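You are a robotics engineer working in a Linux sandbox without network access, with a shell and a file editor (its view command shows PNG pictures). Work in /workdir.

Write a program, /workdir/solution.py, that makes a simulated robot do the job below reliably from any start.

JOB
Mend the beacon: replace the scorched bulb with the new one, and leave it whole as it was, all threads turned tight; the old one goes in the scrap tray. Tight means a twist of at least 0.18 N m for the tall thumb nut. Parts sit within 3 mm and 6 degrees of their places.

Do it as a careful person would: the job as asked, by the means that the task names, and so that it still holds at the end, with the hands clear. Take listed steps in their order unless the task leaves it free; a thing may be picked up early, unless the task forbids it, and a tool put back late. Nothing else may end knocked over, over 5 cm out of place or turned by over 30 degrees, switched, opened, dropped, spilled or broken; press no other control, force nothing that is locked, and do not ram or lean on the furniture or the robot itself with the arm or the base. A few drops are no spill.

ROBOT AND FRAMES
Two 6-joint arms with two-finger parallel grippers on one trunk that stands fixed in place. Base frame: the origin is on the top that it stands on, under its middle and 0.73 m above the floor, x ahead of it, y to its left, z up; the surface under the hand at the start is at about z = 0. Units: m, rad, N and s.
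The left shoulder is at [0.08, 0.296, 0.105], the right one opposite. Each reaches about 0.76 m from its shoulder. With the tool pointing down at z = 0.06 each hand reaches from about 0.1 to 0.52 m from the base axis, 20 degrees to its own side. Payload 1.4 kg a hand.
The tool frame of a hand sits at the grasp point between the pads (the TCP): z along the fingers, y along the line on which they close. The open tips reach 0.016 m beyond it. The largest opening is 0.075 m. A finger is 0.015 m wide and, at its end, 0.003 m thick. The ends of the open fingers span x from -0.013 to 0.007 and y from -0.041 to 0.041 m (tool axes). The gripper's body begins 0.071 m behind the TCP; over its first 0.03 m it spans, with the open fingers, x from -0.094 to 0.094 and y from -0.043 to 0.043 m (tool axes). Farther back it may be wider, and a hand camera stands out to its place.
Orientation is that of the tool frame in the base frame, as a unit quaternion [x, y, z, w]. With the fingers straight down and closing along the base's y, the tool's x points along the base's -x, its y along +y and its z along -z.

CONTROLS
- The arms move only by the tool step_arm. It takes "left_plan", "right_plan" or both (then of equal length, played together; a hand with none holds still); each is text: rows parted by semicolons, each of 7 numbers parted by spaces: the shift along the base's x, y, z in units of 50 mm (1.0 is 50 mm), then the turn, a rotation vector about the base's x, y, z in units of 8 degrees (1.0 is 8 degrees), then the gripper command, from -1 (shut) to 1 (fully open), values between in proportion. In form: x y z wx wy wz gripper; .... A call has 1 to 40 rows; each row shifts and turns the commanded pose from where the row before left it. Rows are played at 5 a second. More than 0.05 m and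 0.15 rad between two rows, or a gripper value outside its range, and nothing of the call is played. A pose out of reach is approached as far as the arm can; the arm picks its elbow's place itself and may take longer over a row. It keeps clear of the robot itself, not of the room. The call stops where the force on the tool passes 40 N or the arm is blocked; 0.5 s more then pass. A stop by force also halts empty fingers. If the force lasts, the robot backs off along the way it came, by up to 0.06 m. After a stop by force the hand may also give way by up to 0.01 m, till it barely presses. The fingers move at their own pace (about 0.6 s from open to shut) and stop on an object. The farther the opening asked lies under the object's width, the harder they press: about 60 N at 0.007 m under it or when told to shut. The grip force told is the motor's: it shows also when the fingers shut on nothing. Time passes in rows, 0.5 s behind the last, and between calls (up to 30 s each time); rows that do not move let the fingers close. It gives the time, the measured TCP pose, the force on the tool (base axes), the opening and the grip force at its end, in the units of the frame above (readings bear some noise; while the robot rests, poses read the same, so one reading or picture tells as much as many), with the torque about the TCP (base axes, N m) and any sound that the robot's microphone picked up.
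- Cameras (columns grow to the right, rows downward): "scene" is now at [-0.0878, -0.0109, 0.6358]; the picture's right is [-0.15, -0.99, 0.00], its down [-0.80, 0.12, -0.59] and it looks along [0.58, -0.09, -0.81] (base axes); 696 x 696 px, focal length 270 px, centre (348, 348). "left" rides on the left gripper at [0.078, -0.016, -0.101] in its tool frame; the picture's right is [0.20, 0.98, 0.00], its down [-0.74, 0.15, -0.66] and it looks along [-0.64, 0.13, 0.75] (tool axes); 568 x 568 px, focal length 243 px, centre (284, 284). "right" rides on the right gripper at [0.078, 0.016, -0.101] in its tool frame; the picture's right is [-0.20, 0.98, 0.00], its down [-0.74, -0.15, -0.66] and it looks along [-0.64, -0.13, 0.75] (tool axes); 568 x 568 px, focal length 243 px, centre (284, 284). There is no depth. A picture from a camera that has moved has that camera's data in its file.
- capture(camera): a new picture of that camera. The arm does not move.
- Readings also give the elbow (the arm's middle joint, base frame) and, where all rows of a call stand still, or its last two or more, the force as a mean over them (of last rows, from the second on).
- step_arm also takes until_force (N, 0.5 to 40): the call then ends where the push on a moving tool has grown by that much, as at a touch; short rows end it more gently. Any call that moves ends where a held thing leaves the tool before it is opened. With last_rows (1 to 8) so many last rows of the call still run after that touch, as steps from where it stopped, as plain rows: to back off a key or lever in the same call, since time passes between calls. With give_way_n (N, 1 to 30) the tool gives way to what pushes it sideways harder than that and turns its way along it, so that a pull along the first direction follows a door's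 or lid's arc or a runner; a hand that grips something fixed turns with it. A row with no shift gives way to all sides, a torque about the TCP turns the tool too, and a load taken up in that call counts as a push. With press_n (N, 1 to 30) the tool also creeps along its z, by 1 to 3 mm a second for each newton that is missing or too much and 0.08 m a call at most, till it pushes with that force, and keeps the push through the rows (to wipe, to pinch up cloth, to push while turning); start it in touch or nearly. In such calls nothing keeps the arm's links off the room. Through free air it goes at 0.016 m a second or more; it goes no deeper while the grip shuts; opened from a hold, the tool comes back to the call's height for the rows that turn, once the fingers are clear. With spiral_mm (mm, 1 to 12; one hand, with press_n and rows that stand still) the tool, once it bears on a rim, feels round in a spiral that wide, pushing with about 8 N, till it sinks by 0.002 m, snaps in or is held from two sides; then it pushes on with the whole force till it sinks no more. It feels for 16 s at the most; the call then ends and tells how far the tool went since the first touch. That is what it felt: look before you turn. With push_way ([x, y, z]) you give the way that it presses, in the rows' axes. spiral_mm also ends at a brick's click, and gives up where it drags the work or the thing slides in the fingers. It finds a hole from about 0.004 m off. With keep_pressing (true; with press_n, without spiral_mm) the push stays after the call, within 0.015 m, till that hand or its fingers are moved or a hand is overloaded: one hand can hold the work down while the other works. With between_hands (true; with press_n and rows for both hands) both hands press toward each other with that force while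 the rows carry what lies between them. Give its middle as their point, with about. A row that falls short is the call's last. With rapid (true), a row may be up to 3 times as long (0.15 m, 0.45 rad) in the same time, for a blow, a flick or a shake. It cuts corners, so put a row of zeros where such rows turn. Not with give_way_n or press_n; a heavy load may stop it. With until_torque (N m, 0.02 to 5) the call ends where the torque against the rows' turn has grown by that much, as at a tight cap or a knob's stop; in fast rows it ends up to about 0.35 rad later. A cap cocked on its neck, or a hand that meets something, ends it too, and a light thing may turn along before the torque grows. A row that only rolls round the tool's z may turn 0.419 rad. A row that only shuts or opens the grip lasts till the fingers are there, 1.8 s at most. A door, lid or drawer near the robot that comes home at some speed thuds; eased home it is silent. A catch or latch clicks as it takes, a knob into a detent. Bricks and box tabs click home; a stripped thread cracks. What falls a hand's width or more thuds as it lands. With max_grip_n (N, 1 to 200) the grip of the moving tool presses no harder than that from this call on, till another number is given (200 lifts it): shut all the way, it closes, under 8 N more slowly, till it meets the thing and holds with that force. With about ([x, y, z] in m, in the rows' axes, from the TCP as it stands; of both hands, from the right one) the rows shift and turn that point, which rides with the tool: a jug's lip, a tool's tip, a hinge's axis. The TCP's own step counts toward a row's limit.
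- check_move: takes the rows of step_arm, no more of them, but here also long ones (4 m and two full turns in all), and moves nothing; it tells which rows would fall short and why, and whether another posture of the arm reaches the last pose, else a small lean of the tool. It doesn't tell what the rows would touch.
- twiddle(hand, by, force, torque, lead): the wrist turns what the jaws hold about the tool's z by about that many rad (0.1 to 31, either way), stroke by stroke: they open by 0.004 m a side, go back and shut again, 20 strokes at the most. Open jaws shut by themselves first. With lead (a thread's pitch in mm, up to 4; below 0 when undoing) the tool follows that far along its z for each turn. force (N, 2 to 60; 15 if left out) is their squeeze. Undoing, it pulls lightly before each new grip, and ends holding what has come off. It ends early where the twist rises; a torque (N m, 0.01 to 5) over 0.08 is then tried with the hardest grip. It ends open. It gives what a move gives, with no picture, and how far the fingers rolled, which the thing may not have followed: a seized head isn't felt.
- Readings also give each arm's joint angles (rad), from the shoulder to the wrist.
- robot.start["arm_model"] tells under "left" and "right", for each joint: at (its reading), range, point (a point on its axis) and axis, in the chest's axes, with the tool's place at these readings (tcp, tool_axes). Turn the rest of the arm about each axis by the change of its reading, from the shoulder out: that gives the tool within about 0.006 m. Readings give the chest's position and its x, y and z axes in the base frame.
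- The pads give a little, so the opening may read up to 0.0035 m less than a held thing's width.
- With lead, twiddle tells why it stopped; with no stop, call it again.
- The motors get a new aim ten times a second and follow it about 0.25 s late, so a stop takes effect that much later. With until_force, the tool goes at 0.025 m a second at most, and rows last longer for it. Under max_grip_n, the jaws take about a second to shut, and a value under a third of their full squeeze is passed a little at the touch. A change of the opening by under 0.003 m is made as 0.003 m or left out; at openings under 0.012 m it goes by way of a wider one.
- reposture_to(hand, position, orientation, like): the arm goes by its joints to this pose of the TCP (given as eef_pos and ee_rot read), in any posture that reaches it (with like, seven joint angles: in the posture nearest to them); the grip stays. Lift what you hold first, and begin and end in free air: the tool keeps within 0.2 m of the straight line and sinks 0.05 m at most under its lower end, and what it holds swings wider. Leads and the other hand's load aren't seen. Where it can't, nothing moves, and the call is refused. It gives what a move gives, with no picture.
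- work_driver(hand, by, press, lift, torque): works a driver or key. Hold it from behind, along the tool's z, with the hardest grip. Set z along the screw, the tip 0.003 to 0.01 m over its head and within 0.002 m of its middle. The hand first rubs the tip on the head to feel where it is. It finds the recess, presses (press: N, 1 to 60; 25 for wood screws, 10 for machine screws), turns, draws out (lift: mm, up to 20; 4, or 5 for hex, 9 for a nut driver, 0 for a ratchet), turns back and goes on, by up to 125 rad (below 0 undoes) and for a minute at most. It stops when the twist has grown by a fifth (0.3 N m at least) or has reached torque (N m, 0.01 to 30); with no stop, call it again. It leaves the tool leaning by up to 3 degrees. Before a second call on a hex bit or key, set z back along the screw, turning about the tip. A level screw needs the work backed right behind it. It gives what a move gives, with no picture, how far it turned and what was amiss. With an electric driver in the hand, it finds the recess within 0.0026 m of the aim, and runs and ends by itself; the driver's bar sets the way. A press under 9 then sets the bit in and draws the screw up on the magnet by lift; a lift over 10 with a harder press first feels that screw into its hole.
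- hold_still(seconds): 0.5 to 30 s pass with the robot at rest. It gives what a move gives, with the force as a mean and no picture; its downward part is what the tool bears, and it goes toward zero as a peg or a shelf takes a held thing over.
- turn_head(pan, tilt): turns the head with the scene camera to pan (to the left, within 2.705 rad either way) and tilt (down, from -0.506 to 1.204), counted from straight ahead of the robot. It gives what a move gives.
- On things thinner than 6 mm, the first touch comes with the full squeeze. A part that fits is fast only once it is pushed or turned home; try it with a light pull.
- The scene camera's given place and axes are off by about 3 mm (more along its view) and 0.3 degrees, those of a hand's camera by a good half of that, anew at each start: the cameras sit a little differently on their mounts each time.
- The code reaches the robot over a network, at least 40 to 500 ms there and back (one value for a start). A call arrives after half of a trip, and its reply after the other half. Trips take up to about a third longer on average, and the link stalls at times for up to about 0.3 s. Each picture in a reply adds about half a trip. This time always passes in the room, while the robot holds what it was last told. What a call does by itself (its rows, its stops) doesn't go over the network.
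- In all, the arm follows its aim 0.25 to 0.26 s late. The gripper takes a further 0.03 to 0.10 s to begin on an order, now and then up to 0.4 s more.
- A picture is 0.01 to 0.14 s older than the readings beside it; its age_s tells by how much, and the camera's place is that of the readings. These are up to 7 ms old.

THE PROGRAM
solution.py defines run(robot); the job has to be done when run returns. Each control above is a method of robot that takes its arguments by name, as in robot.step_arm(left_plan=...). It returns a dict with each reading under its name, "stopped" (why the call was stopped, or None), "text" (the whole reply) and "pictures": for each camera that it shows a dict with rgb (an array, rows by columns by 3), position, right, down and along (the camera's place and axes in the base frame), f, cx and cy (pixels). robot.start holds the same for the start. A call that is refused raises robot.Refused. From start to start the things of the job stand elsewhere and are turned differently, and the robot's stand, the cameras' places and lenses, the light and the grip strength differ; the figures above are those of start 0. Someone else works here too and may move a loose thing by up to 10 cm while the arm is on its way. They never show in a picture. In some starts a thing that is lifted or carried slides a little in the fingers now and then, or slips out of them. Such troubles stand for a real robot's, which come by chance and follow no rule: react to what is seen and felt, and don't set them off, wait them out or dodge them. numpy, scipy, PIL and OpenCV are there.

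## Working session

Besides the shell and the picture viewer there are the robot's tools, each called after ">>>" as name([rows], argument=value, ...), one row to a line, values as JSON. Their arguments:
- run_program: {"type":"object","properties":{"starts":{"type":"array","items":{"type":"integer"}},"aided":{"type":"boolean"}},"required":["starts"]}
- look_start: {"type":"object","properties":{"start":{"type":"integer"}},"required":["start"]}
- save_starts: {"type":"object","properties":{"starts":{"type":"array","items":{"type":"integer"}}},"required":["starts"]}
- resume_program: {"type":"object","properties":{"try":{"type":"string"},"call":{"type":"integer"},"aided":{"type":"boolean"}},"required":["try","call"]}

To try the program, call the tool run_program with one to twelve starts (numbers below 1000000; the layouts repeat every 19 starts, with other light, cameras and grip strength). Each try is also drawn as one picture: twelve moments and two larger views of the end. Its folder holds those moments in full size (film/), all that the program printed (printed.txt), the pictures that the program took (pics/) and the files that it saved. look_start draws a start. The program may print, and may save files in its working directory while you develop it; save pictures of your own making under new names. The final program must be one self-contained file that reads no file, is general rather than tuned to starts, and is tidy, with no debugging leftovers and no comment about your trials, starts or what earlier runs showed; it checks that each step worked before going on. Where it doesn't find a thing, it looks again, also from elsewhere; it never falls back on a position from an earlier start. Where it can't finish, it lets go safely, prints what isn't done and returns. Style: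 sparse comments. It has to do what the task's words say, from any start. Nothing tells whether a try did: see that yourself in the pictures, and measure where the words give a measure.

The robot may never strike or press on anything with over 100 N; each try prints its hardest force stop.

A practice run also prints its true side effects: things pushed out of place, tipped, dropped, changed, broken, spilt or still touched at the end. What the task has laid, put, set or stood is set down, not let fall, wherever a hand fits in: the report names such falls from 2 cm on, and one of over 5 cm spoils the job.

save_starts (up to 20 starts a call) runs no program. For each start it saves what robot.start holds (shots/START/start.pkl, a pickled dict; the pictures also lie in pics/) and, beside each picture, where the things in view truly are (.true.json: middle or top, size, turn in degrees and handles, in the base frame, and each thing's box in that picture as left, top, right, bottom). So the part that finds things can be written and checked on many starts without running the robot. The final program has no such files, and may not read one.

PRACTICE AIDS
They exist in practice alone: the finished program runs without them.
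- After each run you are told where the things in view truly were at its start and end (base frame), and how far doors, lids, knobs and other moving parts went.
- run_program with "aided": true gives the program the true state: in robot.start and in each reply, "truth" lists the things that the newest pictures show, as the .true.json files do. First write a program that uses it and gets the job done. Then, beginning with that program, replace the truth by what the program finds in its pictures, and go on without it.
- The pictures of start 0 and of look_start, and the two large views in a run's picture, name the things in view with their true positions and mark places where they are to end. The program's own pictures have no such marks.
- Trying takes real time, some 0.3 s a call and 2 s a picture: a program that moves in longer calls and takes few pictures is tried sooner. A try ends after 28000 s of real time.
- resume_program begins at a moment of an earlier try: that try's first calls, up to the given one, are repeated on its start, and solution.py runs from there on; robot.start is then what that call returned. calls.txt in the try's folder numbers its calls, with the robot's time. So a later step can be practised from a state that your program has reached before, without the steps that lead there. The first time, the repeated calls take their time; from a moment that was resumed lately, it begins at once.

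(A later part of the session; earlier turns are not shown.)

```bash
cd /workdir; cat src/i_job.py src/z_run.py
```

```text
# ---------------------------------------------------------------- the job

PECKS = [(0, 0)] + [(r * np.cos(a), r * np.sin(a)) for r, start in ((0.0013, 0), (0.0024, 0.6))
                    for a in start + np.arange(5) * 0.8 * np.pi]
ROUND_ABOUT = (0, -0.1), (0.16, 0), (-0.16, 0), (0, 0.1), (0.1, -0.2), (-0.1, -0.2)
TURN = 2 * np.pi
TIGHT = 0.44  # N m as read: the 0.18 asked for, with room for the friction and noise in the reading


class Job:
    def __init__(self, robot):
        self.rig = Rig(robot)
        self.room = Room(self.rig)
        self.eyes, self.plan, self.cal = Eyes(self.room), Planner(self.room), self.rig.cal
        *self.nuts, self.guard, self.lens, self.diffuser, self.old, self.new = self.room.parts
        self.new.place = 'lost'
        self.active, self.calibrated, self.misses = None, set(), []

    # ---- moving about

    def held(self):
        return next((p for p in self.room.parts if p.place == 'hand'), None)

    @contextlib.contextmanager
    def venture(self, hand, *poses):
        """Tool poses at which something goes wrong are shunned from then on."""
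        try:
            yield
        except Setback:
            self.room.shunned += [(hand, T) for T in poses]
            raise

    def drive(self, hand, goal, clear):
        """Move an arm to joint readings by a clear way."""
        rig, part = self.rig, self.held()
        if rig.chain[hand].margin(goal) < 0:
            raise Setback('the %s hand cannot reach that far' % hand)
        dots = hand_dots(hand, rig.width(hand), [b.at(inv(part.grip)) for b in part.bulk] if part else ())
        for _ in range(2):
            rows = rig.rows(hand, self.room.route(hand, rig.q(hand), goal, dots, self.room.lumps(hand), clear))
            rig.play(hand, rows + rows[-1:])
            miss = gap(rig.reading(hand), rig.chain[hand].forward(goal)[0])
            if norm(miss[:3]) < 0.009 and norm(miss[3:]) < 0.04:
                return
            rig.anchor(hand)
        if norm(miss[:3]) > 0.02 or norm(miss[3:]) > 0.09:
            raise Setback('the %s hand fell short' % hand)

    def travel(self, hand, T=None, clear=0.022):
        """Go to a tool pose, or home, while the other arm waits at home."""
        rig = self.rig
        if self.active not in (None, hand):
            self.travel(self.active)
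        self.active, rig.lead[hand] = hand, np.zeros(6)
        if T is None or norm(gap(rig.tool(hand), T) * (1, 1, 1, 0.1, 0.1, 0.1)) > 0.06:
            rig.nudge[hand] = np.zeros(6)
        if T is None:
            self.drive(hand, self.room.home[hand], clear)
            self.active = None
        else:
            with self.venture(hand, T):
                self.drive(hand, self.cal.joints(hand, shifted(T, -rig.nudge[hand])), clear)

    def stow(self):
        if self.active:
            self.travel(self.active)

    def permit(self, hand, *poses):
        """Make sure that the robot will go to these tool poses."""
        with self.venture(hand, *poses):
            if not self.rig.allowed(hand, [self.rig.joints(hand, T) for T in poses]):
                raise Setback('the %s arm would come too near the robot' % hand)

    def back_off(self):
        """After a setback: keep hold of what is still held, else open, and rise."""
        rig, hand, part = self.rig, self.active, self.held()
        if hand is None:
            return
        if part and not self.holds(part):
            part.place, part.pose = 'lost', rig.tool(hand) @ inv(part.grip)
        if not self.held():
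            rig.relax(hand)
            rig.jaws(hand, min(FULL, max(rig.opening[hand], rig.width(hand) + 0.01)))
        T = rig.tool(hand)
        high = [dz for dz in (0.065, 0.05, 0.035, 0.02, 0.01) if T[2, 3] + dz < 0.15
                and rig.chain[hand].margin(self.cal.joints(hand, raised(T, dz))) > 0.02]
        if high:
            rig.glide(hand, raised(T, high[0]), 0.008)
        rig.anchor(hand)

    def persist(self, step, what, setbacks):
        """Repeat a step until it says that it is done, bearing with so many setbacks."""
        mishaps = Setback, self.rig.robot.Refused, np.linalg.LinAlgError
        for _ in range(3 * setbacks):
            try:
                if step():
                    return
            except mishaps as setback:
                print('%s: %s' % (what, setback))
                try:
                    self.back_off()
                except mishaps:
                    self.rig.anchor(self.active)
                setbacks -= 1
                if not setbacks:
                    break
        raise Trouble('could not ' + what)

    # ---- looking

    def survey(self):
        rig, eyes, room = self.rig, self.eyes, self.room
        for hand in HANDS:
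            rig.anchor(hand)
            rig.play(hand, rig.rows(hand, [room.home[hand]]))
        wanted = [eyes.find_beacon, eyes.find_tray, eyes.find_leaflet]
        for pan, tilt in [(None, None), (0, 1.0), (0.5, 1.0), (-0.5, 1.0), (0, 0.7)]:
            if pan is not None:
                rig.call('turn_head', pan=pan, tilt=tilt)
            view = rig.look('scene')
            while wanted and wanted[0](view):
                wanted.pop(0)
            if not wanted:
                room.fence()
                return
        raise Trouble('could not find the beacon, the tray and the leaflet')

    def calibrate(self, hand):
        """Learn an arm's errors from some looks at the beacon."""
        rig, good = self.rig, 0
        centre = carry(self.cal.beacon(), 0.04 * UP)
        if hand in self.calibrated:
            return
        rig.jaws(hand, FULL)
        for away, turn, tilt in [(0.17, 0, 0.5), (0.13, -0.9, 0.15), (0.12, 0.9, 0.15), (0.11, 0, 0.7),
                                 (0.14, 0.5, 0.3), (0.14, -0.5, 0.3), (0.2, 0, 0.7)]:
            clear = 0.02 if good > 1 else 0.032
            cost, T = self.plan.vantage(hand, centre, away, turn, tilt, clear)
            if np.isinf(cost):
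                continue
            self.travel(hand, T, clear + 0.005)
            good += self.eyes.look(hand, learn_mount=good < 2).placed
            if good > 3:
                self.calibrated.add(hand)
                return
        raise Setback('the %s camera does not make out the beacon' % hand)

    def peer(self, point, turn=0.0, away=0.085, busy=None):
        """A close picture of a point, from the hand that is best placed."""
        options = {h: self.plan.vantage(h, point, away, turn, 0.15) for h in HANDS}
        hand = min(HANDS, key=lambda h: options[h][0] - 0.5 * (h == self.active) - 0.3 * (h in self.calibrated))
        if np.isinf(options[hand][0]):
            return None
        self.calibrate(hand)
        self.travel(hand, options[hand][1])
        return self.eyes.look(hand, busy)

    def confirm(self, part, T, side):
        """Look closely at where a lost part seems to be, from two sides."""
        eyes, p = self.eyes, part.centre(T)
        for turn, span in ((0.5, 0.022), (-0.6, 0.008)):
            view = self.peer(p, turn + side / 2)
            if view is None:
                return False
            fit = eyes.recognise(part, view, [T] + list(part.rests(p[:2], floor=eyes.floor(p))), span)
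            if fit.all_round < 0.32 or fit.merit < 14:
                return False
            T, p = fit.T, part.centre(fit.T)
        part.found_at(T)
        eyes.classify(part)
        return True

    def clues(self, part, side):
        """Poses that a lost part may have: on what it may have fallen onto, as the head sees, then as the hands see."""
        eyes, B = self.eyes, self.cal.beacon()
        last = carry(B, (0, -0.08, 0)) if part.pose is None else part.centre() * (1, 1, 0)
        tops = [] if part.untouched or part.left_alone else [carry(B, TOP * UP), carry(self.room.tray, TRAY_FLOOR * UP)]
        places = [carry(B, (x, y, 0)) for x, y in ROUND_ABOUT]

        def looks(points):
            for point in points:
                view = self.peer(point, side, 0.12 if point[2] else 0.17)
                if view is not None:
                    yield from eyes.on_furniture(part, view, point) if point[2] else eyes.sightings(part, view)

        yield from looks([p for p in tops if abs(p[2] - eyes.floor(last)) < 0.001])
        self.stow()
        yield from eyes.sightings(part, eyes.look('scene'))
        yield from looks([last] + sorted(places + tops, key=lambda p: norm(p - last)))

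    def search(self, part):
        """Find a lost part, each round from another side; at first, places where taking it fails are passed over."""
        for side in 0.0, 0.9, -0.9, 0.4:
            tried = [p for p in self.misses if sum(norm(p - q) < 0.015 for q in self.misses) > 1]
            for T in self.clues(part, side):
                if all(norm(part.centre(T) - p) > 0.015 for p in tried):
                    if self.confirm(part, T, side):
                        return
                    tried.append(part.centre(T))
            part.left_alone, self.misses = False, []
        raise Trouble('the %s is not to be seen' % part.name)

    def miss(self, part, why):
        """The setback for a part that was not where or how it seemed to be."""
        if part.place != 'seat':
            part.place = 'lost'
            self.misses.append(part.centre())
        return Setback(why)

    # ---- taking and putting down

    def approach(self, hand, part, grip, opening, rise):
        """Bring the open fingers round a part."""
        rig = self.rig
        self.calibrate(hand)
        for _ in range(3):
            self.travel(hand, raised(part.pose @ grip, rise))
            rig.jaws(hand, opening)
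            view, before = self.eyes.look(hand, part), part.pose
            if part.place == 'seat':
                if part.threaded and not part.untouched:
                    self.check_seat(part, view, self.height(part))
                break
            if not self.eyes.refind(part, view):
                raise self.miss(part, 'the %s is no longer there' % part.name)
            self.eyes.classify(part)
            cost = self.plan.reach_cost(hand, part, (part.pose @ grip)[None], opening, rise)[0]
            if lean(inv(before) @ part.pose) > 0.2 or np.isinf(cost):
                raise Setback('the %s has moved' % part.name)
            if norm(part.centre() - part.centre(before)) < 0.008:
                break
        T, part.left_alone = part.pose @ grip, False
        self.permit(hand, T)
        with self.venture(hand, T):
            rig.creep(hand, raised(T, rise))
            if rig.creep(hand, T, pace=0.005) > 0.005:
                raise Setback('the fingers met something at the %s' % part.name)

    def grasp(self, hand, part, grip):
        rig = self.rig
        width = rig.jaws(hand, 0.0, part.force)
        widest = part.pinched(grip)[1] if part.upright() else max(part.pinched(grip)[1], 2 * part.radius)
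        if not part.pinched(grip)[1] - 0.005 < width < widest + 0.003:
            self.room.shunned.append((hand, part.pose @ grip))
            raise self.miss(part, 'the grip on the %s reads %.4f m' % (part.name, width))
        part.hold(hand, inv(part.pose) @ rig.tool(hand))
        part.taken_from = heading(grip[:3, 2] - grip[:3, 0])

    def lift(self, hand, part):
        rig, T = self.rig, self.rig.tool(hand)
        was, part.place, part.untouched = part.place, 'hand', False
        top = raised(T, self.plan.rise(part, was in ('seat', 'perch')))
        if was not in ('seat', 'perch'):
            return rig.glide(hand, top, 0.01)
        rig.creep(hand, top, pace=0.004)
        for pull in (8, 16):
            if rig.tool(hand)[2, 3] < top[2, 3] - 0.008:
                rig.creep(hand, top, -pull)
        if rig.tool(hand)[2, 3] < top[2, 3] - 0.008:
            part.place = 'seat'
            raise Setback('the %s does not come off' % part.name)

    def take(self, part, goals):
        """Pick a part up for the first of the goals that can be reached; returns that goal."""
        for goal in goals:
            choice = self.plan.taking(part, goal)
            if choice:
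                hand, grip = choice
                self.approach(hand, part, grip, self.plan.opening(part, grip),
                              self.plan.rise(part, part.place in ('seat', 'perch')))
                self.grasp(hand, part, grip)
                self.lift(hand, part)
                return goal
        self.room.shunned.clear()
        raise self.miss(part, 'no hand can take the %s' % part.name)

    def holds(self, part):
        return self.rig.width(part.hand) > 0.35 * part.width

    def feel(self, part, by_sight=True):
        """Check by width and by sight how a part sits in the hand; returns whether it has slid."""
        if not self.holds(part):
            raise Setback('the %s has slipped out' % part.name)
        view = self.eyes.look(part.hand)
        return by_sight and self.eyes.in_hand(part, view)

    def tray_stays(self, hand):
        """Look for the tray under the hand, else from the head; returns whether it is where it was."""
        before = self.room.tray
        if not self.eyes.refind_tray(self.eyes.latest):
            self.travel(hand)
            self.active = hand
            self.eyes.find_tray(self.eyes.look('scene'))
            return False
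        return norm(gap(before, self.room.tray)[:3]) < 0.012

    def bear(self, part, goal):
        """Carry a part to above its goal, minding that it may slide; returns the goal pose."""
        for _ in range(4):
            cost, G = self.plan.placing(part.hand, part, part.grip, goal)
            if np.isinf(cost):
                self.room.shunned += [(part.hand, self.room.seat(part) @ part.grip)] if goal == 'seat' else []
                break
            self.travel(part.hand, raised(G @ part.grip, self.plan.rise(part, goal == 'seat')))
            if not self.feel(part) and (goal != 'tray' or self.tray_stays(part.hand)):
                self.permit(part.hand, G @ part.grip)
                return G
        raise Setback('no good way to put down the %s' % part.name)

    def release(self, part, place, T, rise):
        rig, hand = self.rig, part.hand
        if not self.holds(part):
            raise Setback('the %s has slipped out' % part.name)
        rig.relax(hand)
        part.place, part.pose = place, T
        rig.jaws(hand, self.plan.opening(part, part.grip))
        rig.glide(hand, raised(rig.tool(hand), rise), 0.01)
        return self.eyes.look(hand, part)

    def set_down(self, part, goal):
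        rig, hand = self.rig, part.hand
        G = self.bear(part, goal)
        floor = TRAY_FLOOR if goal == 'tray' else 0.0
        G = part.laid(pose(R=G[:3, :3]), part.centre(G)[:2], floor)
        T = raised(G @ part.grip, self.plan.overhang(G @ part.grip, floor - 0.003))
        rig.glide(hand, raised(T, 0.012), 0.012)
        if rig.creep(hand, T, 2.5) > 0.008:
            raise Setback('something is under the %s' % part.name)
        view = self.release(part, 'table', part.settled(rig.tool(hand) @ inv(part.grip), floor), RISE)
        if not self.eyes.refind(part, view):
            part.place = 'lost'
            raise Setback('the %s did not stay where it was put' % part.name)
        self.eyes.classify(part)
        part.left_alone = True

    def fit_on(self, part):
        """Lower a part onto its seat, trying round about while it meets the rim."""
        rig, hand = self.rig, part.hand
        G = inv(self.cal.beacon()) @ self.bear(part, 'seat')
        stop = THREAD if part.threaded else 0.0

        def tool(height, aside=(0, 0)):
            return shifted(self.cal.beacon() @ G, (*aside, height)) @ part.grip

        def line_up(height, within):
            for _ in range(3):
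                rig.settle(hand, tool(height), within, 2)
                # This low, the beacon's edges show through the diffuser and mislead the eye.
                self.feel(part, by_sight=part is not self.diffuser)
                if norm(gap(rig.tool(hand), tool(height))[:2]) < 1.3 * within:
                    break

        def goes_in(aside):
            if part.mouth - stop > 0.007:
                rig.creep(hand, tool(part.mouth - 0.006, aside), 2, 0.002)
                if rig.tool(hand)[2, 3] > tool(part.mouth - 0.003)[2, 3]:
                    return False
            rig.creep(hand, tool(stop, aside), 2.5, 0.002)
            return rig.tool(hand)[2, 3] < tool(stop + 0.0024)[2, 3]

        def goes_over(aside):
            rig.settle(hand, tool(part.clear + 0.005, aside), 0.001, 2)
            return rig.creep(hand, tool(part.clear - 0.016, aside), pace=0.005) < 0.005

        if part.clear > part.mouth + 0.005:
            if not any(goes_over(aside) for aside in PECKS[:1] + PECKS[6:]):
                raise Setback('the %s does not go over what it covers' % part.name)
            rig.creep(hand, tool(part.mouth + 0.004), pace=0.005)
        for k, aside in enumerate(PECKS):
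            if k % 3 == 0:
                line_up(part.mouth + 0.004, 0.0008 if part.threaded else 0.0005)
            if goes_in(aside):
                break
            rig.creep(hand, tool(part.mouth + 0.004, PECKS[(k + 1) % len(PECKS)]))
        else:
            rig.creep(hand, tool(part.clear + 0.012), pace=0.005)
            raise Setback('the %s does not go onto its seat' % part.name)
        if part is self.new:
            self.push_home(part)
        if part.threaded:
            self.start_thread(part)
        view = self.release(part, 'seat', raised(self.cal.beacon() @ G, stop), min(RISE, self.plan.rise(part, True)))
        self.check_seat(part, view, stop)

    def check_seat(self, part, view, height=0.0):
        """Make sure by sight that a part is on its seat, in doubt from more sides; returns how far it is off."""
        def amiss(off):
            return not part.threaded and (lean(off) > 0.05 or abs(heading(off[:, 0])) > 0.06
                                          or max(norm(off[:2, 3]), off[2, 3]) > 0.003)

        good, bad = [], []
        for turn in (None,) if part.threaded else (None, 0.6, -0.6, 1.2):
            view = view if turn is None else self.peer(part.centre(), turn, 0.1, part)
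            off = None if view is None else self.eyes.seated(part, view, height)
            if off is not None:
                (bad if amiss(off) else good).append(off)
            if len(good) > len(bad) or len(bad) > 1:
                break
        if len(good) > len(bad):
            return good[-1]
        part.place, part.pose = ('perch', part.pose @ bad[-1]) if bad else ('lost', part.pose)
        raise Setback('the %s does not sit right' % part.name)

    def push_home(self, bulb):
        rig, hand = self.rig, bulb.hand
        q, rig.heard = rig.q(hand), ''
        for force in (10, 14, 17, 20, 23, 26, 29, 32):
            rows = rig.rows(hand, [rig.pushing(hand, q, force)], 0.004)
            if rig.play(hand, rows + rows[-1:], may_stop=True) or 'snap' in rig.heard:
                break
        rig.play(hand, rig.rows(hand, [q], 0.005))
        if 'snap' not in rig.heard:
            raise Setback('the bulb did not snap in')

    def bring(self, part, goal):
        """Get a part to stand on the 'table', or into the 'tray', or onto its 'seat'."""
        def step():
            if part.place == 'lost':
                self.search(part)
            if part.place == goal and (goal != 'table' or part.upright() or part is not self.new):
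                return True
            if part.place == 'hand':
                can_stand = np.isfinite(self.plan.placing(part.hand, part, part.grip, 'stand')[0])
                return self.set_down(part, 'stand' if can_stand else 'rest')
            if part.threaded and part.place == 'seat':
                self.unscrew(part)
                return self.set_down(part, 'stand')
            if goal == 'tray':
                goals = ['tray', 'between', 'lie']
            elif part.upright():
                goals = ['seat', 'between'] if goal == 'seat' else ['stand']
            else:
                goals = ['stand', 'lie']
            reached = self.take(part, goals)
            return self.fit_on(part) if reached == 'seat' else self.set_down(part, reached)

        self.misses = []
        self.persist(step, 'bring the %s to the %s' % (part.name, goal), 16)

    # ---- the nuts

    def round_nut(self, nut, tilt, yaws):
        return raised(pose(self.room.seat(nut)[:3, 3]) @ nut.held_at(yaws, tilt), self.height(nut))

    def height(self, nut):
        return nut.pose[2, 3] - nut.seat[2, 3]

    def wind(self, nut, angle):
        nut.pose = raised(self.room.seat(nut), np.clip(self.height(nut) + angle / TURN * PITCH, 0, THREAD))
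        nut.untouched = False

    def reach_nut(self, nut, undo):
        choice = self.plan.sweep(nut)
        if not choice:
            raise Setback('no hand has room to turn the nut')
        hand, tilt, low, high = choice
        start, end = (low, high) if undo else (high, low)
        self.approach(hand, nut, inv(nut.pose) @ self.round_nut(nut, tilt, start), nut.width + 0.012, 0.03)
        self.permit(hand, *self.round_nut(nut, tilt, np.linspace(start, end, 6)))
        return hand, tilt, start, end

    def arc(self, hand, nut, tilt, a, b, opening, start=None, swing=0.28):
        yaws = np.linspace(a, b, 2 + int(abs(b - a) / swing / 0.95))[1:]
        qs = self.rig.joints(hand, self.round_nut(nut, tilt, yaws))
        rows = self.rig.rows(hand, qs, swing=swing, start=start, opening=opening)
        return rows + rows[-1:]

    def strokes(self, nut, sweep, angle, bite):
        """Turn a nut by about that angle in whole strokes; begins open at the sweep's start, ends shut at its end."""
        rig, (hand, tilt, start, end) = self.rig, sweep
        wide, shut, rows = nut.width + 0.012, nut.width - bite, [(rig.aim[hand], nut.width + 0.012)]
        for k in range(max(1, int(round(angle / abs(end - start))))):
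            if k:
                rows += [(rows[-1][0], wide)] + self.arc(hand, nut, tilt, end, start, wide, rows[-1][0])
            self.wind(nut, end - start)
            rows += [(rows[-1][0], shut)] + self.arc(hand, nut, tilt, start, end, shut, rows[-1][0])
        rig.play(hand, rows[1:], rapid=True, max_grip_n=200)
        if abs(rig.width(hand) - nut.width) > 0.004:
            raise Setback('the fingers lost the nut')

    def return_stroke(self, nut, sweep):
        rig, (hand, tilt, start, end) = self.rig, sweep
        wide = nut.width + 0.012
        rig.play(hand, [(rig.aim[hand], wide)] + self.arc(hand, nut, tilt, end, start, wide), rapid=True)

    def unscrew(self, nut):
        """Undo a nut until a light pull brings it off; ends with it in the hand."""
        rig, sweep = self.rig, self.reach_nut(nut, True)
        hand = sweep[0]
        for angle in [(THREAD - self.height(nut)) / PITCH * TURN + 1.5] + [2.5] * 12:
            self.strokes(nut, sweep, angle, 0.005)
            aim, T = rig.aim[hand], rig.tool(hand)
            rig.glide(hand, raised(T, 0.01), 0.004)
            if rig.tool(hand)[2, 3] > T[2, 3] + 0.004:
                nut.pose = raised(self.room.seat(nut), THREAD)
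                nut.hold(hand, inv(nut.pose) @ T)
                nut.place = 'hand'
                rig.jaws(hand, 0.0, nut.force)
                return rig.glide(hand, raised(T, 0.026), 0.008)
            rig.play(hand, [(aim, rig.opening[hand])] * 2)
            self.return_stroke(nut, sweep)
        raise Setback('the nut does not come off')

    def start_thread(self, nut):
        rig, hand = self.rig, nut.hand
        axis = pose(self.room.seat(nut)[:3, 3])
        qs = rig.joints(hand, axis @ about('z', np.linspace(0, -0.8, 8)[1:]) @ inv(axis) @ rig.tool(hand))
        rig.play(hand, rig.rows(hand, [rig.pushing(hand, q, 2) for q in qs]))

    def tighten(self, nut):
        """Run a nut down with a light grip, then turn it firmly until the twist is there."""
        rig, sweep = self.rig, self.reach_nut(nut, False)
        hand, tilt, start, end = sweep
        free = self.height(nut) / PITCH * TURN - 2 * (start - end)
        if free > 0:
            self.strokes(nut, sweep, free, 0.003)
            self.return_stroke(nut, sweep)
        for _ in range(int(4 * TURN / (start - end))):
            rig.jaws(hand, nut.width - 0.007)
            yaw = start
            while yaw > end + 0.05 and abs(rig.twist(hand)) < TIGHT:
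                to = end if abs(rig.twist(hand)) < 0.17 and yaw == start else max(end, yaw - 0.1)
                if rig.play(hand, self.arc(hand, nut, tilt, yaw, to, rig.opening[hand], swing=0.13), True,
                            **({'until_torque': 0.2} if yaw - to > 0.13 else {})):
                    to = min(start - 0.01, start + wrap(heading(np.cross(rig.tool(hand)[:3, 1], UP)) - start))
                self.wind(nut, to - yaw)
                yaw = to
            nut.twist = abs(rig.twist(hand))
            rig.relax(hand)
            if nut.twist >= TIGHT:
                break
            self.return_stroke(nut, (hand, tilt, start, yaw))
        rig.jaws(hand, nut.width + 0.012)
        rig.glide(hand, raised(rig.tool(hand), 0.03), 0.01)
        return self.check_seat(nut, self.eyes.look(hand, nut))[2, 3] < 0.003 and nut.twist >= TIGHT

    def fasten(self, nut):
        def step():
            self.bring(nut, 'seat')
            if self.tighten(nut):
                nut.pose = self.room.seat(nut)
                return True
            print('the nut is not down tight; taking it off to start again')
            self.bring(nut, 'table')

        self.persist(step, 'tighten the nut', 4)

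    # ---- the whole

    def steps(self):
        covers = [self.guard, self.lens, self.diffuser]
        yield 'find the things', self.survey
        yield 'stand the new bulb up', lambda: self.bring(self.new, 'table')
        for part in self.nuts + covers:
            yield 'take off the ' + part.name, lambda part=part: self.bring(part, 'table')
        yield 'put the scorched bulb in the tray', lambda: self.bring(self.old, 'tray')
        for part in [self.new] + covers[::-1]:
            yield 'fit the ' + part.name, lambda part=part: self.bring(part, 'seat')
        for nut in self.nuts[::-1]:
            yield 'fit and tighten a thumb nut', lambda nut=nut: self.fasten(nut)
        yield 'withdraw the hands', lambda: self.persist(lambda: not self.stow(), 'withdraw the hands', 3)

    def give_up(self):
        def step():
            if self.held():
                self.set_down(self.held(), 'rest')
            self.stow()
            return True

        try:
            self.persist(step, 'let go', 3)
        except Trouble as trouble:
            print(trouble)


def run(robot):
    job = Job(robot)
    steps = list(job.steps())
    for i, (name, step) in enumerate(steps):
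        try:
            step()
        except Exception as trouble:
            print('Stopped: %s. Not done: %s.' % (trouble, ', '.join(name for name, _ in steps[i:])))
            job.give_up()
            return
    print('The beacon is mended.')
```

```bash
cd /workdir; cat src/b_parts.py src/g_eyes.py src/h_plan.py
```

```text
# ---------------------------------------------------------------- the things of the job

TOP, STUD, PITCH, THREAD = 0.028, 0.064, 0.001, 0.006
WIRES = [(x, y) for x in (0.0196, -0.0196) for y in (0.0196, -0.0196)]

BASE = ([Solid(block(0.0829, 0.0427, -0.01, 0.028, 0.0049), 'warm'), Solid(block(0.1043, 0.0115, 0, 0.0028), 'any'),
         Solid(drum(0.0203, 0.028, 0.03), 'any'), Solid(drum(0.0122, 0.03, 0.037), 'dark')]
        + [Solid(drum(0.009, 0.028, 0.032, x), 'any') for x in (-STUD, STUD)]
        + [Solid(drum(0.0029, 0.032, 0.0454, x, n=16), 'any') for x in (-STUD, STUD)])
BASE_BULK = [Lump(0.004, 0, 0.028, 0.079, 0.039), Lump(0, 0, 0.005, 0.105, 0.012), Lump(0.02, 0.028, 0.038),
             Lump(0.004, 0.028, 0.046, x=-STUD), Lump(0.004, 0.028, 0.046, x=STUD)]

TRAY = [Solid(np.vstack([drum(0.007, 0, 0.024, x, 0.002, 16) + (0, y, 0) for x in (-0.0535, 0.0535)
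                         for y in (-0.0375, 0.0375)]), 'yellow')]
TRAY_FLOOR = 0.004
TRAY_BULK = ([Lump(0, 0, TRAY_FLOOR, 0.06, 0.045)]
             + [Lump(0.003, 0, 0.026, 0, 0.042, x=x) for x in (-0.057, 0.057)]
             + [Lump(0.003, 0, 0.026, 0.057, 0, y=y) for y in (-0.042, 0.042)])

CHIP_ROWS = (0.0204, 0.0274, 0.0344)
CHIPS = [Solid(carry(about('z', k * np.pi / 3), block(0.0004, 0.0021, z - 0.0021, z + 0.0021, x=0.0102)), 'chip')
         for k in range(6) for z in CHIP_ROWS]

EASEL = about('x', np.radians(-29.5))
LEAFLET = [Solid(carry(EASEL, block(0.2124, 0.001, 0, 0.303)), 'warm')]
LEAFLET_BULK = [Lump(0.005, 0, 0.305, 0.212, 0.01, y=0.01).at(EASEL), Lump(0, 0, 0.12, 0.212, 0.06, y=0.135)]


def moved(shape, T, shown=True):
    solids = [copy.copy(s) for s in shape]
    for s in solids:
        normals = s.planes[:, :3] @ T[:3, :3].T
        s.V, s.middle, s.kind = carry(T, s.V), carry(T, s.middle), s.kind if shown else None
        s.planes = np.c_[normals, s.planes[:, 3] - normals @ T[:3, 3]]
    return solids


class Part:
    """A loose part: its make, its seat on the beacon, and where it is now.

    It is pinched at height pinch, depth beyond the TCP, where it is width wide. Over its seat, the tight fit
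    begins at height mouth, and it is free of what it covers at height clear. It rests at the angles in leans.
    """

    def __init__(self, name, shape, bulk, seat, width, pinch, depth, force, mouth, clear, leans,
                 tilt=0.25, turned=True, threaded=False):
        self.name, self.shape, self.bulk, self.seat = name, shape, bulk, pose(seat)
        self.width, self.pinch, self.depth, self.force, self.tilt = width, pinch, depth, force, tilt
        self.mouth, self.clear, self.leans = mouth, clear, np.radians(leans)
        self.turned, self.threaded = turned, threaded
        self.V = np.vstack([s.V for s in shape]).clip((-1, -1, 0))
        self.middle = np.array([0, 0, self.V[:, 2].max() / 2])
        self.radius = norm(self.V[:, :2], axis=1).max()
        self.place, self.pose, self.untouched, self.left_alone = 'seat', None, True, False
        self.hand = self.grip = self.taken = None
        self.taken_from = self.twist = 0.0

    def laid(self, R, xy, floor=0.0):
        """Poses with the turns R that touch the floor and have the part's middle over xy."""
        middle = R[..., :3, :3] @ self.middle
        low = (R[..., 2, :3] @ self.V.T).min(-1)
        return shifted(R, np.stack(np.broadcast_arrays(*(xy - middle[..., :2]).T, floor - low), -1))

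    def rests(self, xy, step=np.pi / 12, floor=0.0):
        """Poses in which it may rest at xy; left alone, it is still the same way up."""
        leans = [self.nearest_lean(self.pose)] if self.left_alone else self.leans
        turns = [about('z', yaw) @ about('y', a) @ about('z', np.pi / 2) for a in leans
                 for yaw in (np.arange(0, 2 * np.pi, step) if np.sin(a) > 0.1 else
                             [0] if self.turned else np.arange(0, np.pi, step / 2))]
        return self.laid(np.array(turns), xy, floor)

    def nearest_lean(self, T):
        return self.leans[np.abs(self.leans - lean(T)).argmin()]

    def settled(self, T, floor=0.0):
        """The rest that the part comes to when let go at T."""
        off = self.nearest_lean(T) - lean(T)
        R = pose(R=spin(off * unit(np.cross(UP, T[:3, 2]))) @ T[:3, :3])
        return self.laid(R, self.centre(T)[:2], floor)

    def found_at(self, T):
        """Take a measured pose; of the turns that look alike, keep the one nearest to the last."""
        turn = 0.0 if self.pose is None else heading((inv(T) @ self.pose)[:, 0])
        self.pose = T @ about('z', turn if self.turned else turn - wrap(turn, np.pi))

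    def centre(self, T=None):
        return carry(self.pose if T is None else T, self.middle)

    def upright(self):
        return lean(self.pose) < 0.3

    def held_at(self, yaw, tilt):
        """Tool poses in the part's frame; from the side the fingers reach only a little past its axis."""
        depth = np.where(np.abs(tilt) < 0.8, self.depth, 0.016 - min(0.2 * self.width, 0.008))
        return pose((0, 0, self.pinch)) @ facing(yaw, tilt) @ pose(np.multiply.outer(-depth, UP))

    def held_by_ends(self, down, tilt, side, skew, aside):
        """Tool poses, in the frame of a lying part, that close on its two ends."""
        R = about('z', down) @ about('x', skew) @ about('z', tilt) @ about('y', np.pi / 2)
        return pose(self.middle) @ R @ about('z', side * np.pi / 2) @ pose(np.outer(aside, (1, 0, 0)) - 0.0115 * UP)

    def pinched(self, grip):
        """The point between the pads, and the part's width there."""
        return (self.middle, 2 * self.middle[2]) if abs(grip[2, 1]) > 0.7 else (self.pinch * UP, self.width)

    def hold(self, hand, grip):
        self.hand, self.grip = hand, self.squeezed(grip)
        self.taken = self.grip

    def squeezed(self, grip):
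        """The grip after the pads have centred the part and turned it flat against them."""
        point, T = self.pinched(grip)[0], inv(grip)
        axis = T[:3, 2]
        flush = unit(axis * ((0, 1, 0) if abs(axis[1]) > 0.7 else (1, 0, 1)))
        R = spin(np.cross(axis, flush)) @ T[:3, :3]
        return inv(pose(carry(T, point) * (1, 0, 1) - R @ point, R))


def make_parts():
    nut = [Solid(drum(0.0128, 0.0151, 0.0278), 'dark'), Solid(drum(0.0064, 0, 0.0151), 'warm'),
           Solid(drum(0.0031, 0.0278, 0.028, n=16), 'dark')]
    guard = ([Solid(drum(0.009, 0.0558, 0.0707, edge=0.001), 'any'), Solid(drum(0.0311, 0, 0.0029), 'any'),
              Solid(block(0.0739, 0.0097, 0, 0.0029), 'any')]
             + [Solid(drum(0.0249, z, z + 0.0008), 'any') for z in (-0.0006, 0.0027)]
             + [Solid(drum(0.0042, z, z + 0.0002, x, n=16), 'any') for z in (-0.0002, 0.0029) for x in (-STUD, STUD)]
             + [Solid(rod((x, y, 0.003), (x, y, 0.0565), 0.0013), 'wire') for x, y in WIRES]
             + [Solid(rod((0, 0, 0.0578), (x, y, 0.0578), 0.0013), 'wire') for x, y in WIRES])
    guard_bulk = [Lump(0.002, 0, 0.0595, 0.02, 0.02), Lump(0.009, 0.056, 0.071), Lump(0, 0, 0.003, 0.074, 0.01),
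                  Lump(0.031, 0, 0.003)]
    lens = [Solid(lathe((0.0237, 0.051), (0.021, 0.054)), 'red'), Solid(drum(0.0291, 0, 0.0035), 'red'),
            Solid(drum(0.0233, 0.0038, 0.0508))]
    diffuser = [Solid(drum(0.0167, 0, 0.0443), 'faint'), Solid(lathe((0.0167, 0.0443), (0.0153, 0.0464)), 'faint'),
                Solid(drum(0.014, 0.0464, 0.0466), 'pale')]

    def bulb(name, kind, force):
        shape = [Solid(drum(0.01, 0.0145, 0.0404, edge=0.003), kind), Solid(drum(0.0075, 0, 0.0145), 'any'),
                 Solid(drum(0.0046, 0.0404, 0.0406, n=16), 'any')]
        return Part(name, shape, [Lump(0.01, 0, 0.04)], (0, 0, 0.028), 0.02, 0.029, 0.008, force, 0.01, 0.01,
                    (0, 90, 180))

    return [Part('thumb nut', nut, [Lump(0.0128, 0, 0.028)], (x, 0, 0.035), 0.0256, 0.0218, 0.0097, 20, 0.011, 0.011,
                 (0, 67, 90, 180), tilt=0.0, threaded=True) for x in (STUD, -STUD)] + [
        Part('guard', guard, guard_bulk, (0, 0, 0.032), 0.018, 0.0665, 0.011, 50, 0.014, 0.051, (0, 99), turned=False),
        Part('lens', lens, [Lump(0.023, 0, 0.0545), Lump(0.029, 0, 0.004)], (0, 0, 0.028), 0.047, 0.036, 0.004, 30,
             0.005, 0.047, (0, 97, 180)),
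        Part('diffuser', diffuser, [Lump(0.0167, 0, 0.047)], (0, 0, 0.028), 0.0334, 0.032, 0.004, 25, 0.005, 0.04,
             (0, 90, 180)),
        bulb('scorched bulb', 'dark', 18), bulb('new bulb', 'bulb', 28)]


# ---------------------------------------------------------------- finding things

TWISTS = about('z', np.radians(np.arange(-30, 31, 2)))


class Eyes:
    """Finds the things in the pictures and keeps the room up to date."""

    def __init__(self, room):
        self.room, self.rig, self.cal = room, room.rig, room.cal

    def beacon_shape(self, but=None):
        return BASE + [s for p in self.room.parts if p.place == 'seat' and p is not but
                       for s in moved(p.shape, inv(self.cal.beacon()) @ p.pose, p.untouched)]

    def loose_solids(self, but=None):
        room = self.room
        solids = [s for p in room.parts if p is not but and p.place not in ('seat', 'lost')
                  for s in moved(p.shape, p.pose)]
        return solids + (moved(LEAFLET, room.leaflet) if room.leaflet is not None else [])

    def screens(self, part):
        """What may hide the part; its own seat does not count."""
        near = part.place in ('seat', 'perch', 'hand')
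        shape = self.beacon_shape(part)
        return self.loose_solids(part) + moved(shape[len(BASE):] if near else shape, self.cal.beacon())

    def look(self, name, busy=None, learn_mount=False):
        """A picture, placed by the beacon where that shows; busy is a part whose place is in doubt."""
        room, view = self.room, self.rig.look(name)
        self.latest = view
        if learn_mount:
            self.cal.see_fingers(view, self.rig.width(name))
        for p in room.parts:
            if p.place == 'hand':
                p.pose = self.rig.tool(p.hand) @ inv(p.grip)
        others = self.loose_solids() + (moved(busy.shape, busy.pose) if busy and busy.place == 'seat' else [])
        before = self.cal.beacon()
        view.placed = self.cal.see_beacon(view, self.beacon_shape(busy), others).ok
        for p in room.parts:
            if p.place in ('seat', 'perch'):
                p.pose = self.cal.beacon() @ inv(before) @ p.pose
        if view.placed and name != 'scene':
            self.rig.nudge[name] = gap(self.cal.tool(name, view.q), view.T @ inv(self.cal.mount(name)))
        return view

    def robot_mask(self, view):
        mask = view.blind.copy()
        for hand in HANDS:
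            T, points = self.cal.arm(hand, self.rig.q(hand))
            balls = [(p, 0.06) for p in link_dots(points)]
            balls += [(p, 0.03) for p in carry(T, hand_dots(hand, FULL)[::3, :3])]
            for p, r in balls if hand != view.name else []:
                depth = carry(inv(view.T), p)[2]
                if depth > r:
                    cv2.circle(mask, tuple(view.pixel(p).astype(int).tolist()), int(view.f * r / depth), 1, -1)
        return mask

    def in_reach(self, P):
        out = np.min([norm(P[..., :2] - chain.foot, axis=-1) for chain in self.rig.chain.values()], 0)
        return (P[..., 0] > 0.02) & (out < 0.56)

    def on_table(self, view, shape, T, shift=0.004, turn=0.05, others=()):
        return Fit([view], shape, T, spread(shift, shift, 0.001, 0.004, 0.004, turn), others)

    def find_beacon(self, view):
        parts = self.room.parts[:-1]
        rough = BASE[:1] + [s for p in parts[:2] + parts[3:4] for s in moved(p.shape[:1], p.seat)]
        found = [(0, None)]
        for uv in peaks(view.F[..., 2] - np.median(view.F[..., 2]), 3, 16, 0.2):
            p = view.ground(uv, 0.06)
            if self.in_reach(p):
                yaws = heading(p) + np.linspace(-np.pi, 0, 24, endpoint=False)
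                found += hunt(view, rough, [flat(*p[:2], yaw) for yaw in yaws], 0.015, blur=1.3)[:1]
        support, T = max(found, key=lambda f: f[0])
        if support < 0.3:
            return False
        self.cal.x[:3] = *T[:2, 3], heading(T[:, 0])
        for p in parts:
            p.pose = self.room.seat(p)
        placed = self.cal.see_beacon(view, self.beacon_shape()).ok
        for p in parts:
            p.pose = self.room.seat(p)
        return placed

    def find_tray(self, view):
        yellow = view.F[..., 1] - view.F[..., 2]
        found = [(0, None)]
        for uv in peaks(np.clip(yellow - np.median(yellow), 0, 0.8), 8, 4, 0.3):
            p = view.ground(uv, 0.015)
            if self.in_reach(p):
                found += hunt(view, TRAY, [flat(*p[:2], yaw) for yaw in np.arange(24) * np.pi / 24], 0.03)[:1]
        support, T = max(found, key=lambda f: f[0])
        if support > 0.55:
            T = self.on_table(view, TRAY, T).T
            self.room.tray = flat(*T[:2, 3], heading(T[:, 0]))
        return support > 0.55

    def refind_tray(self, view):
        others = self.loose_solids() + moved(self.beacon_shape(), self.cal.beacon())
        turned = self.room.tray @ about('z', np.linspace(-0.2, 0.2, 7))
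        support, T = hunt(view, TRAY, turned, 0.02, others, 1.5)[0]
        fit = self.on_table(view, TRAY, T, others=others)
        found = support > 0.6 and fit.share > 0.35
        if found:
            self.room.tray = flat(*fit.T[:2, 3], heading(fit.T[:, 0]))
        return found

    def find_leaflet(self, view):
        view.blind = self.robot_mask(view)
        B = self.cal.beacon()
        guesses = [B @ flat(0, 0.19, yaw) for yaw in np.radians(np.arange(-33, 34, 3))]
        found = hunt(view, LEAFLET, guesses, 0.24, blur=2.0, plane=B[:3, :2].T * [[1], [0.6]])[:5]
        fit = max((self.on_table(view, LEAFLET, T, 0.006, 0.03) for _, T in found), key=lambda f: f.merit)
        if fit.count > 80 and fit.share > 0.6:
            self.room.leaflet = flat(*fit.T[:2, 3], heading(fit.T[:, 0]))
        return self.room.leaflet is not None

    def floor(self, p):
        """The height of what lies under a point."""
        for T, lump, z in (self.cal.beacon(), BASE_BULK[0], TOP), (self.room.tray, TRAY_BULK[0], TRAY_FLOOR):
            if T is not None and lump.at(T).distance(np.r_[p[:2], z / 2]) < 0:
                return z
        return 0.0

    def classify(self, part):
        """Name the place of a part from its pose."""
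        off = inv(self.room.seat(part)) @ part.pose
        if norm(off[:2, 3]) < 0.012 and off[2, 3] > -0.008 and lean(off) < 0.6:
            part.place = 'perch'
        else:
            part.place = 'tray' if self.floor(part.centre()) == TRAY_FLOOR else 'table'

    def sightings(self, part, view):
        """Likely poses of a part, from the patches of a view that nothing known accounts for."""
        room = self.room
        scale = view.f / min(norm(view.ground(view.c * (1, 0.7)) - view.T[:3, 3]), 0.8)
        table = cv2.medianBlur(np.ascontiguousarray(view.rgb), min(2 * int(0.055 * scale) + 1, 151)) + 12.0
< truncated lines 289-316 >
...e top is at that point."""
        fits = [self.recognise(part, view, [raised(self.room.seat(part), dz) for dz in (0, 0.005, 0.01)], 0.006),
                self.recognise(part, view, part.rests(point[:2], np.pi / 8, point[2]), 0.075)]
        return [f.T for f in sorted(fits, key=lambda f: -f.merit) if f.share > SEEN]

    @staticmethod
    def lying_doubt(part, T, shift, tilt):
        return doubt(T, pose(part.centre(T)), np.diag([shift, shift, 0.0008 + 0.02 * tilt, tilt, tilt, 0.08]))

    @staticmethod
    def match(part, view, T, S, others):
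        """Fit a part near T. A round part keeps its turn, though the new bulb's chips are followed round."""
        shape, start = part.shape, T
        if part.turned:
            S = S.copy()
            S[5], S[:, 5], S[5, 5] = 0, 0, 1e-8
        if shape[0].kind == 'bulb':
            shape, start, S[5, 5] = shape + CHIPS, T @ about('z', np.radians(10) * speckle(view, T).argmax()), 0.02
        fit = Fit([view], shape, start, S, others, reaches=(3, 2, 2))
        if shape[0].kind == 'bulb':
            fit.share = max(fit.share, 0.8 * speckle(view, fit.T).max())
        if part.turned:
            fit.T = fit.T @ about('z', heading((inv(fit.T) @ T)[:, 0]))
        return fit

    def recognise(self, part, view, guesses, span):
        """The best fit among guessed poses that may be off by span."""
        others = self.screens(part)
        fits = [self.match(part, view, T, self.lying_doubt(part, T, 0.002, 0.03), others)
                for _, T in hunt(view, part.shape, guesses, span, others)[:4]]
        return max(fits, key=lambda f: f.merit)

    def refind(self, part, view):
        """Measure a part that ought to be where it was left; False if it is not about there."""
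        T = part.pose
        near = self.match(part, view, T, self.lying_doubt(part, T, 0.0015, 0.01), self.screens(part))
        floor = self.floor(part.centre())
        wide = self.recognise(part, view, [T] + list(part.rests(part.centre()[:2], floor=floor)), 0.03)
        fit = wide if wide.merit > 1.25 * max(near.merit, 0) + 4 else near
        if fit.share < SEEN:
            return False
        part.found_at(fit.T)
        return True

    def in_hand(self, part, view):
        """Measure how the part sits between the fingers; returns whether it has slid since it was taken."""
        tool = view.T @ inv(self.cal.mount(view.name))
        T, others = tool @ inv(part.taken), self.screens(part)
        pinch = pose(carry(T, part.pinched(part.taken)[0]), tool[:3, :3])

        def fitted(T, shift, turn):
            S = doubt(T, pinch, np.diag([shift, 0.0004, shift, 0.006, turn, max(turn, 0.015)]))
            return self.match(part, view, T, S, others)

        def best(guesses):
            return [G for _, G in hunt(view, part.shape, guesses, 0.014, others, plane=tool[:3, ::2].T)[:2]]

        swings = pinch @ about('y', np.radians(np.arange(-40, 41, 4))) @ inv(pinch)
        starts = [T] + best(swings @ T)
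        if not part.turned:
            starts += best(T @ TWISTS) + best(starts[1] @ TWISTS)
            starts += best(swings @ starts[3])
        near, wide = fitted(T, 0.0008, 0.006), max((fitted(G, 0.0016, 0.04) for G in starts), key=lambda f: f.merit)
        d = gap(T, wide.T)
        far = norm(d[:3]) + max(part.radius, 0.02) * norm(d[3:]) > 0.002
        slid = far and wide.share > SEEN and wide.merit > 1.2 * max(near.merit, 0) + 5
        fit = wide if slid else near
        if fit.share > SEEN:
            part.grip, part.pose = inv(fit.T) @ tool, fit.T
        if slid:
            part.taken = part.grip
        return slid

    def seated(self, part, view, height=0.0):
        """Measure a part that ought to sit on its seat: its pose relative to that, or None if it does not show."""
        seat = self.room.seat(part)
        T = raised(seat @ about('z', heading((inv(seat) @ part.pose)[:, 0])), height)
        S = spread(0.0007, 0.0007, 0.001, 0.008, 0.008, 0.015)
        amiss = [raised(T, dz) for dz in np.arange(0.004, part.mouth + 0.003 - height, 0.0025)]
        if part.radius > 0.015:
            for turn in about('z', np.arange(0, 2 * np.pi, np.pi / 4 if part.turned else np.pi)):
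                edge = turn @ pose((part.radius, 0, 0))
                amiss.append(T @ edge @ about('y', part.mouth / 1.8 / part.radius) @ inv(edge))
        others = self.screens(part)
        for dz in () if part.turned else (0, part.mouth):
            amiss += [G for _, G in hunt(view, part.shape, raised(T, dz) @ TWISTS, 0.003, others)[:2]]
        near, *fits = (self.match(part, view, G, S, others) for G in [T] + amiss)
        wide = max(fits, key=lambda f: f.merit)
        fit = wide if wide.merit > 1.1 * max(near.merit, 0) + 4 else near
        return inv(T) @ fit.T if fit.share > SEEN else None


# ---------------------------------------------------------------- choosing hands, grips and places

RISE = 0.045
TOP_TILTS = np.array([0, 0.12, -0.12, 0.25, -0.25, 0.4])
SIDE_TILTS = np.radians([54, 58, 62, 68, 78, 90, 102, 115, 130, 146, 156, 168,
                         -168, -156, -146, -115, -102, -90, -78, -65])
STANDING_TILT = np.radians(58)


class Planner:
    """Goals: 'seat', 'tray', and on the table 'stand', 'lie' (ready to be stood up) and 'between' (for both hands)."""

    def __init__(self, room):
        self.room, self.cal, self.chain = room, room.cal, room.rig.chain

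    @staticmethod
    def opening(part, grip):
        return min(FULL, part.pinched(grip)[1] + 0.014)

    @staticmethod
    def rise(part, at_seat):
        return max(part.clear + 0.012, 0.026) if at_seat else RISE

    @staticmethod
    def overhang(tools, floor=0.0):
        """How far these tool poses have to rise for the fingertips to clear the floor."""
        return np.maximum(floor + 0.003 - carry(tools, hand_dots('left', 0.04)[:, :3])[..., 2].min(-1), 0)

    def reach_cost(self, hand, part, tools, opening, rise, give=0.004):
        lift = np.minimum(self.overhang(tools), give)
        stages = [raised(tools, lift + dz) for dz in (0, rise / 3, rise)]
        return self.room.cost(hand, stages, hand_dots(hand, opening), self.room.lumps(hand, part)) + 300 * lift

    def grips(self, part):
        """Tool poses in the part's frame that come from above, with their kinds and costs."""
        down = heading(-part.pose[2, :3])
        if part.upright():
            kind, yaw = grid(np.arange(len(TOP_TILTS)), np.arange(36) * np.pi / 18)
            grips, cost = part.held_at(yaw, part.tilt + TOP_TILTS[kind]), 1.2 * np.abs(TOP_TILTS[kind])
            cost = cost + 0.05 * np.abs(wrap(yaw - part.taken_from))
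        else:
            kind, yaw = grid(np.arange(len(SIDE_TILTS)), down + np.arange(24) * np.pi / 12)
            grips, cost = part.held_at(yaw, SIDE_TILTS[kind]), np.zeros(len(kind))
            if part.width < 0.03 and part.turned:
                tilt, side, skew, aside = grid(np.arange(-0.7, 0.71, 0.14), (-1, 1), (0, -0.17, 0.17), (0.002, 0.006))
                grips = np.vstack([grips, part.held_by_ends(down, tilt, side, skew, aside)])
                kind, cost = np.r_[kind, -np.ones(len(tilt), int)], np.r_[cost, 1.5 + 2 * np.abs(skew) + 80 * aside]
        tools = part.pose @ grips
        lift = self.overhang(tools, carry(part.pose, part.V)[:, 2].min())
        ok = (tools[:, 2, 2] < -0.65) & (np.abs(tools[:, 2, 1]) < 0.3) & (lift < 0.005)
        cost = cost + 2 * np.abs(tools[:, 2, 1]) + 300 * lift
        grips = inv(part.pose) @ raised(tools, lift)
        return grips[ok], (kind if part.turned else np.arange(len(kind)))[ok], cost[ok]

    def taking(self, part, goal):
        """The best (hand, grip) with which the part can be both taken and brought to the goal, or None."""
        grips, kinds, costs = self.grips(part)
        options, known, best = [], {}, (np.inf, None)
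        for hand in HANDS:
            cost = costs.copy()
            for opening in {self.opening(part, g) for g in grips}:
                k = np.array([self.opening(part, g) == opening for g in grips])
                cost[k] += self.reach_cost(hand, part, part.pose @ grips[k], opening,
                                           self.rise(part, part.place in ('seat', 'perch')))
            options += [(cost[i], hand, i) for i in np.flatnonzero(np.isfinite(cost))]
        for cost, hand, i in sorted(options):
            if cost > best[0] or (best[1] and len(known) > (80 if goal == 'seat' else 7)):
                break
            if (hand, kinds[i]) not in known:
                known[hand, kinds[i]] = self.placing(hand, part, part.squeezed(grips[i]), goal)[0]
            if cost + known[hand, kinds[i]] < best[0]:
                best = cost + known[hand, kinds[i]], (hand, grips[i])
        return best[1]

    def seating(self, hand, part, grip):
        """As placing; a part that fits only one way round needs room to spare, since it may turn in the grip."""
        opening, rise = self.opening(part, grip), self.rise(part, True)
        yaws = np.arange(0, 2 * np.pi, np.pi / 18 if part.turned else np.pi)
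        poses = self.room.seat(part) @ about('z', yaws)
        cost = self.reach_cost(hand, part, poses @ grip, opening, rise)
        cost += (0.05 if part.threaded else 0.6 if part.turned else 9) * np.minimum(np.abs(wrap(yaws)), 1)
        if part.threaded:
            cost += self.reach_cost(hand, part, poses @ about('z', -0.8) @ grip, opening, 0.006)
        for turn in () if part.turned or np.isinf(cost.min()) else (-0.22, 0.22):
            cost += 0.4 * np.minimum(self.reach_cost(hand, part, poses @ about('z', turn) @ grip, opening, rise), 7)
        return cost.min(), poses[cost.argmin()]

    def placing(self, hand, part, grip, goal):
        """The best (cost, pose of the part) at the goal for this grip."""
        if goal == 'seat':
            return self.seating(hand, part, grip)
        opening = self.opening(part, grip)
        tilts = np.radians(np.arange(-36, 61, 4))
        wanted = {'lie': [np.pi / 2], 'tray': part.leans[:2], 'rest': part.leans}.get(goal, [0])
        off = np.abs(lean(facing(0, tilts) @ inv(grip))[:, None] - wanted).min(1)
        steady = 0.14 if goal != 'tray' and part.radius < 0.015 else 0.23
        tilt_cost = 5 * off + 0.3 * np.abs(tilts)
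        few = [i for i in np.argsort(tilt_cost) if off[i] < {'lie': 0.6, 'rest': np.pi}.get(goal, steady)]
        few = few[:12 if goal == 'rest' else 6 if off.min() > 0.1 or part.pose[2, 2] < -0.7 else 4]
        spots, spot_cost = self.spots(hand, part, goal)
        others = self.room.lumps(hand, part)
        bulk = np.vstack([b.dots() for b in part.bulk])
        best = np.inf, None
        for first in range(0, len(spots) if few else 0, 10):
            s, t, turn = grid(np.arange(first, min(first + 10, len(spots))), few, np.linspace(-1.8, 1.8, 9))
            R = facing(heading(spots[s] - self.chain[hand].foot) + turn, tilts[t]) @ inv(grip)
            poses = part.laid(pose(R=R[:, :3, :3]), spots[s], TRAY_FLOOR if goal == 'tray' else 0.0)
            cost = spot_cost[s] + tilt_cost[t] + 0.05 * np.abs(turn)
            cost += self.reach_cost(hand, part, poses @ grip, opening, RISE, 0.016 if goal == 'rest' else 0.004)
            k = np.flatnonzero(np.isfinite(cost))
            if goal != 'tray' and len(k):
                room_left = np.min([b.distance(carry(poses[k], bulk)).min(1) for b in others], 0)
                cost[k] += np.where(room_left > 0.018, 2 * lack(room_left, 0.05) ** 2, np.inf)
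            if goal == 'lie' and len(k):
                lying = part.laid(about('z', heading(poses[k, :3, 2])) @ about('y', np.pi / 2), spots[s[k]])
                tools = lying @ part.held_at(0.0, STANDING_TILT)
                cost[k] += np.min([self.reach_cost(h, part, tools, part.width + 0.014, RISE) for h in HANDS], 0)
            if cost.min() < best[0]:
                best = cost.min(), poses[cost.argmin()]
            if best[1] is not None and (best[0] < 1.5 or first >= 20):
                break
        return best

    def spots(self, hand, part, goal):
        """Free places for a part, the handiest first, with their costs."""
        room = self.room
        if goal == 'tray':
            xy = np.transpose(grid((0, -0.02, 0.02), (0, -0.008, 0.008), 0))
            return carry(room.tray, xy)[:, :2], 15 * norm(xy, axis=1)
        P = np.transpose(grid(np.arange(0.1, 0.5, 0.02), np.arange(-0.44, 0.45, 0.02), 0.005))
        free = np.min([b.distance(P) for b in room.lumps(hand, part)], 0) - min(part.radius, 0.04)
        out = np.array([norm(P[:, :2] - self.chain[h].foot, axis=1) for h in (HANDS if goal == 'between' else [hand])])
        ideal = 0.29 if part.upright() else 0.33
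        cost = (3 * lack(free, 0.06) ** 2 + 1.5 * norm(P[:, :2] - self.cal.beacon()[:2, 3], axis=1)
                + 40 * ((out - ideal) ** 2).max(0))
        k = np.flatnonzero((free > 0.02) & (out.min(0) > 0.17) & (out.max(0) < 0.43))
        chosen = []
        for i in k[np.argsort(cost[k])]:
            if all(norm(P[i] - P[j]) > 0.025 for j in chosen) and len(chosen) < 60:
                chosen.append(i)
        return P[chosen, :2], cost[chosen]

    def sweep(self, nut):
        """The hand, tilt and widest range of headings for turning a nut."""
        best = 0, None
        for hand, tilt in [(h, t) for t in (0, 0.12, 0.25) for h in HANDS]:
            yaws = heading(nut.pose[:2, 3] - self.chain[hand].foot) + np.arange(-2.1, 2.1, 0.04)
            tools = pose(self.room.seat(nut)[:3, 3]) @ nut.held_at(yaws, tilt)
            stages, dots = [raised(tools, dz) for dz in (0, 0.012, 0.03)], hand_dots(hand, nut.width + 0.012)
            cost = self.room.cost(hand, stages, dots, self.room.lumps(hand, nut), least=0.006, wanted=0.012)
            for run in np.split(np.arange(len(yaws)), np.flatnonzero(np.isinf(cost))):
                run = run[np.isfinite(cost[run])]
                while len(run) > 66:
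                    run = run[1:] if cost[run[0]] > cost[run[-1]] else run[:-1]
                worth = len(run) / (1 + cost[run].mean() + 6 * tilt) if len(run) > 10 else 0
                if worth > best[0]:
                    best = worth, (hand, tilt, yaws[run[0]], yaws[run[-1]])
        return best[1]

    def vantage(self, hand, point, away, turn, tilt, clear=0.02):
        """(cost, tool pose) for a look at a point, as near as may be to the given distance, turn and tilt."""
        d, a, t = grid((0, 0.03, -0.025, 0.06, 0.1), np.arange(-1.8, 1.81, 0.3), (0, 0.15, 0.3, 0.5, 0.7))
        R = facing(heading(point[:2] - self.chain[hand].foot) + a, t)
        tools = shifted(R, point - (away + d)[:, None] * R[:, :3, 2])
        cost = self.room.cost(hand, [tools], hand_dots(hand, FULL), self.room.lumps(hand), clear, 1.3 * clear)
        cost += 15 * np.abs(d) + np.abs(a - turn) + 1.5 * np.abs(t - tilt)
        return cost.min(), tools[cost.argmin()]
```

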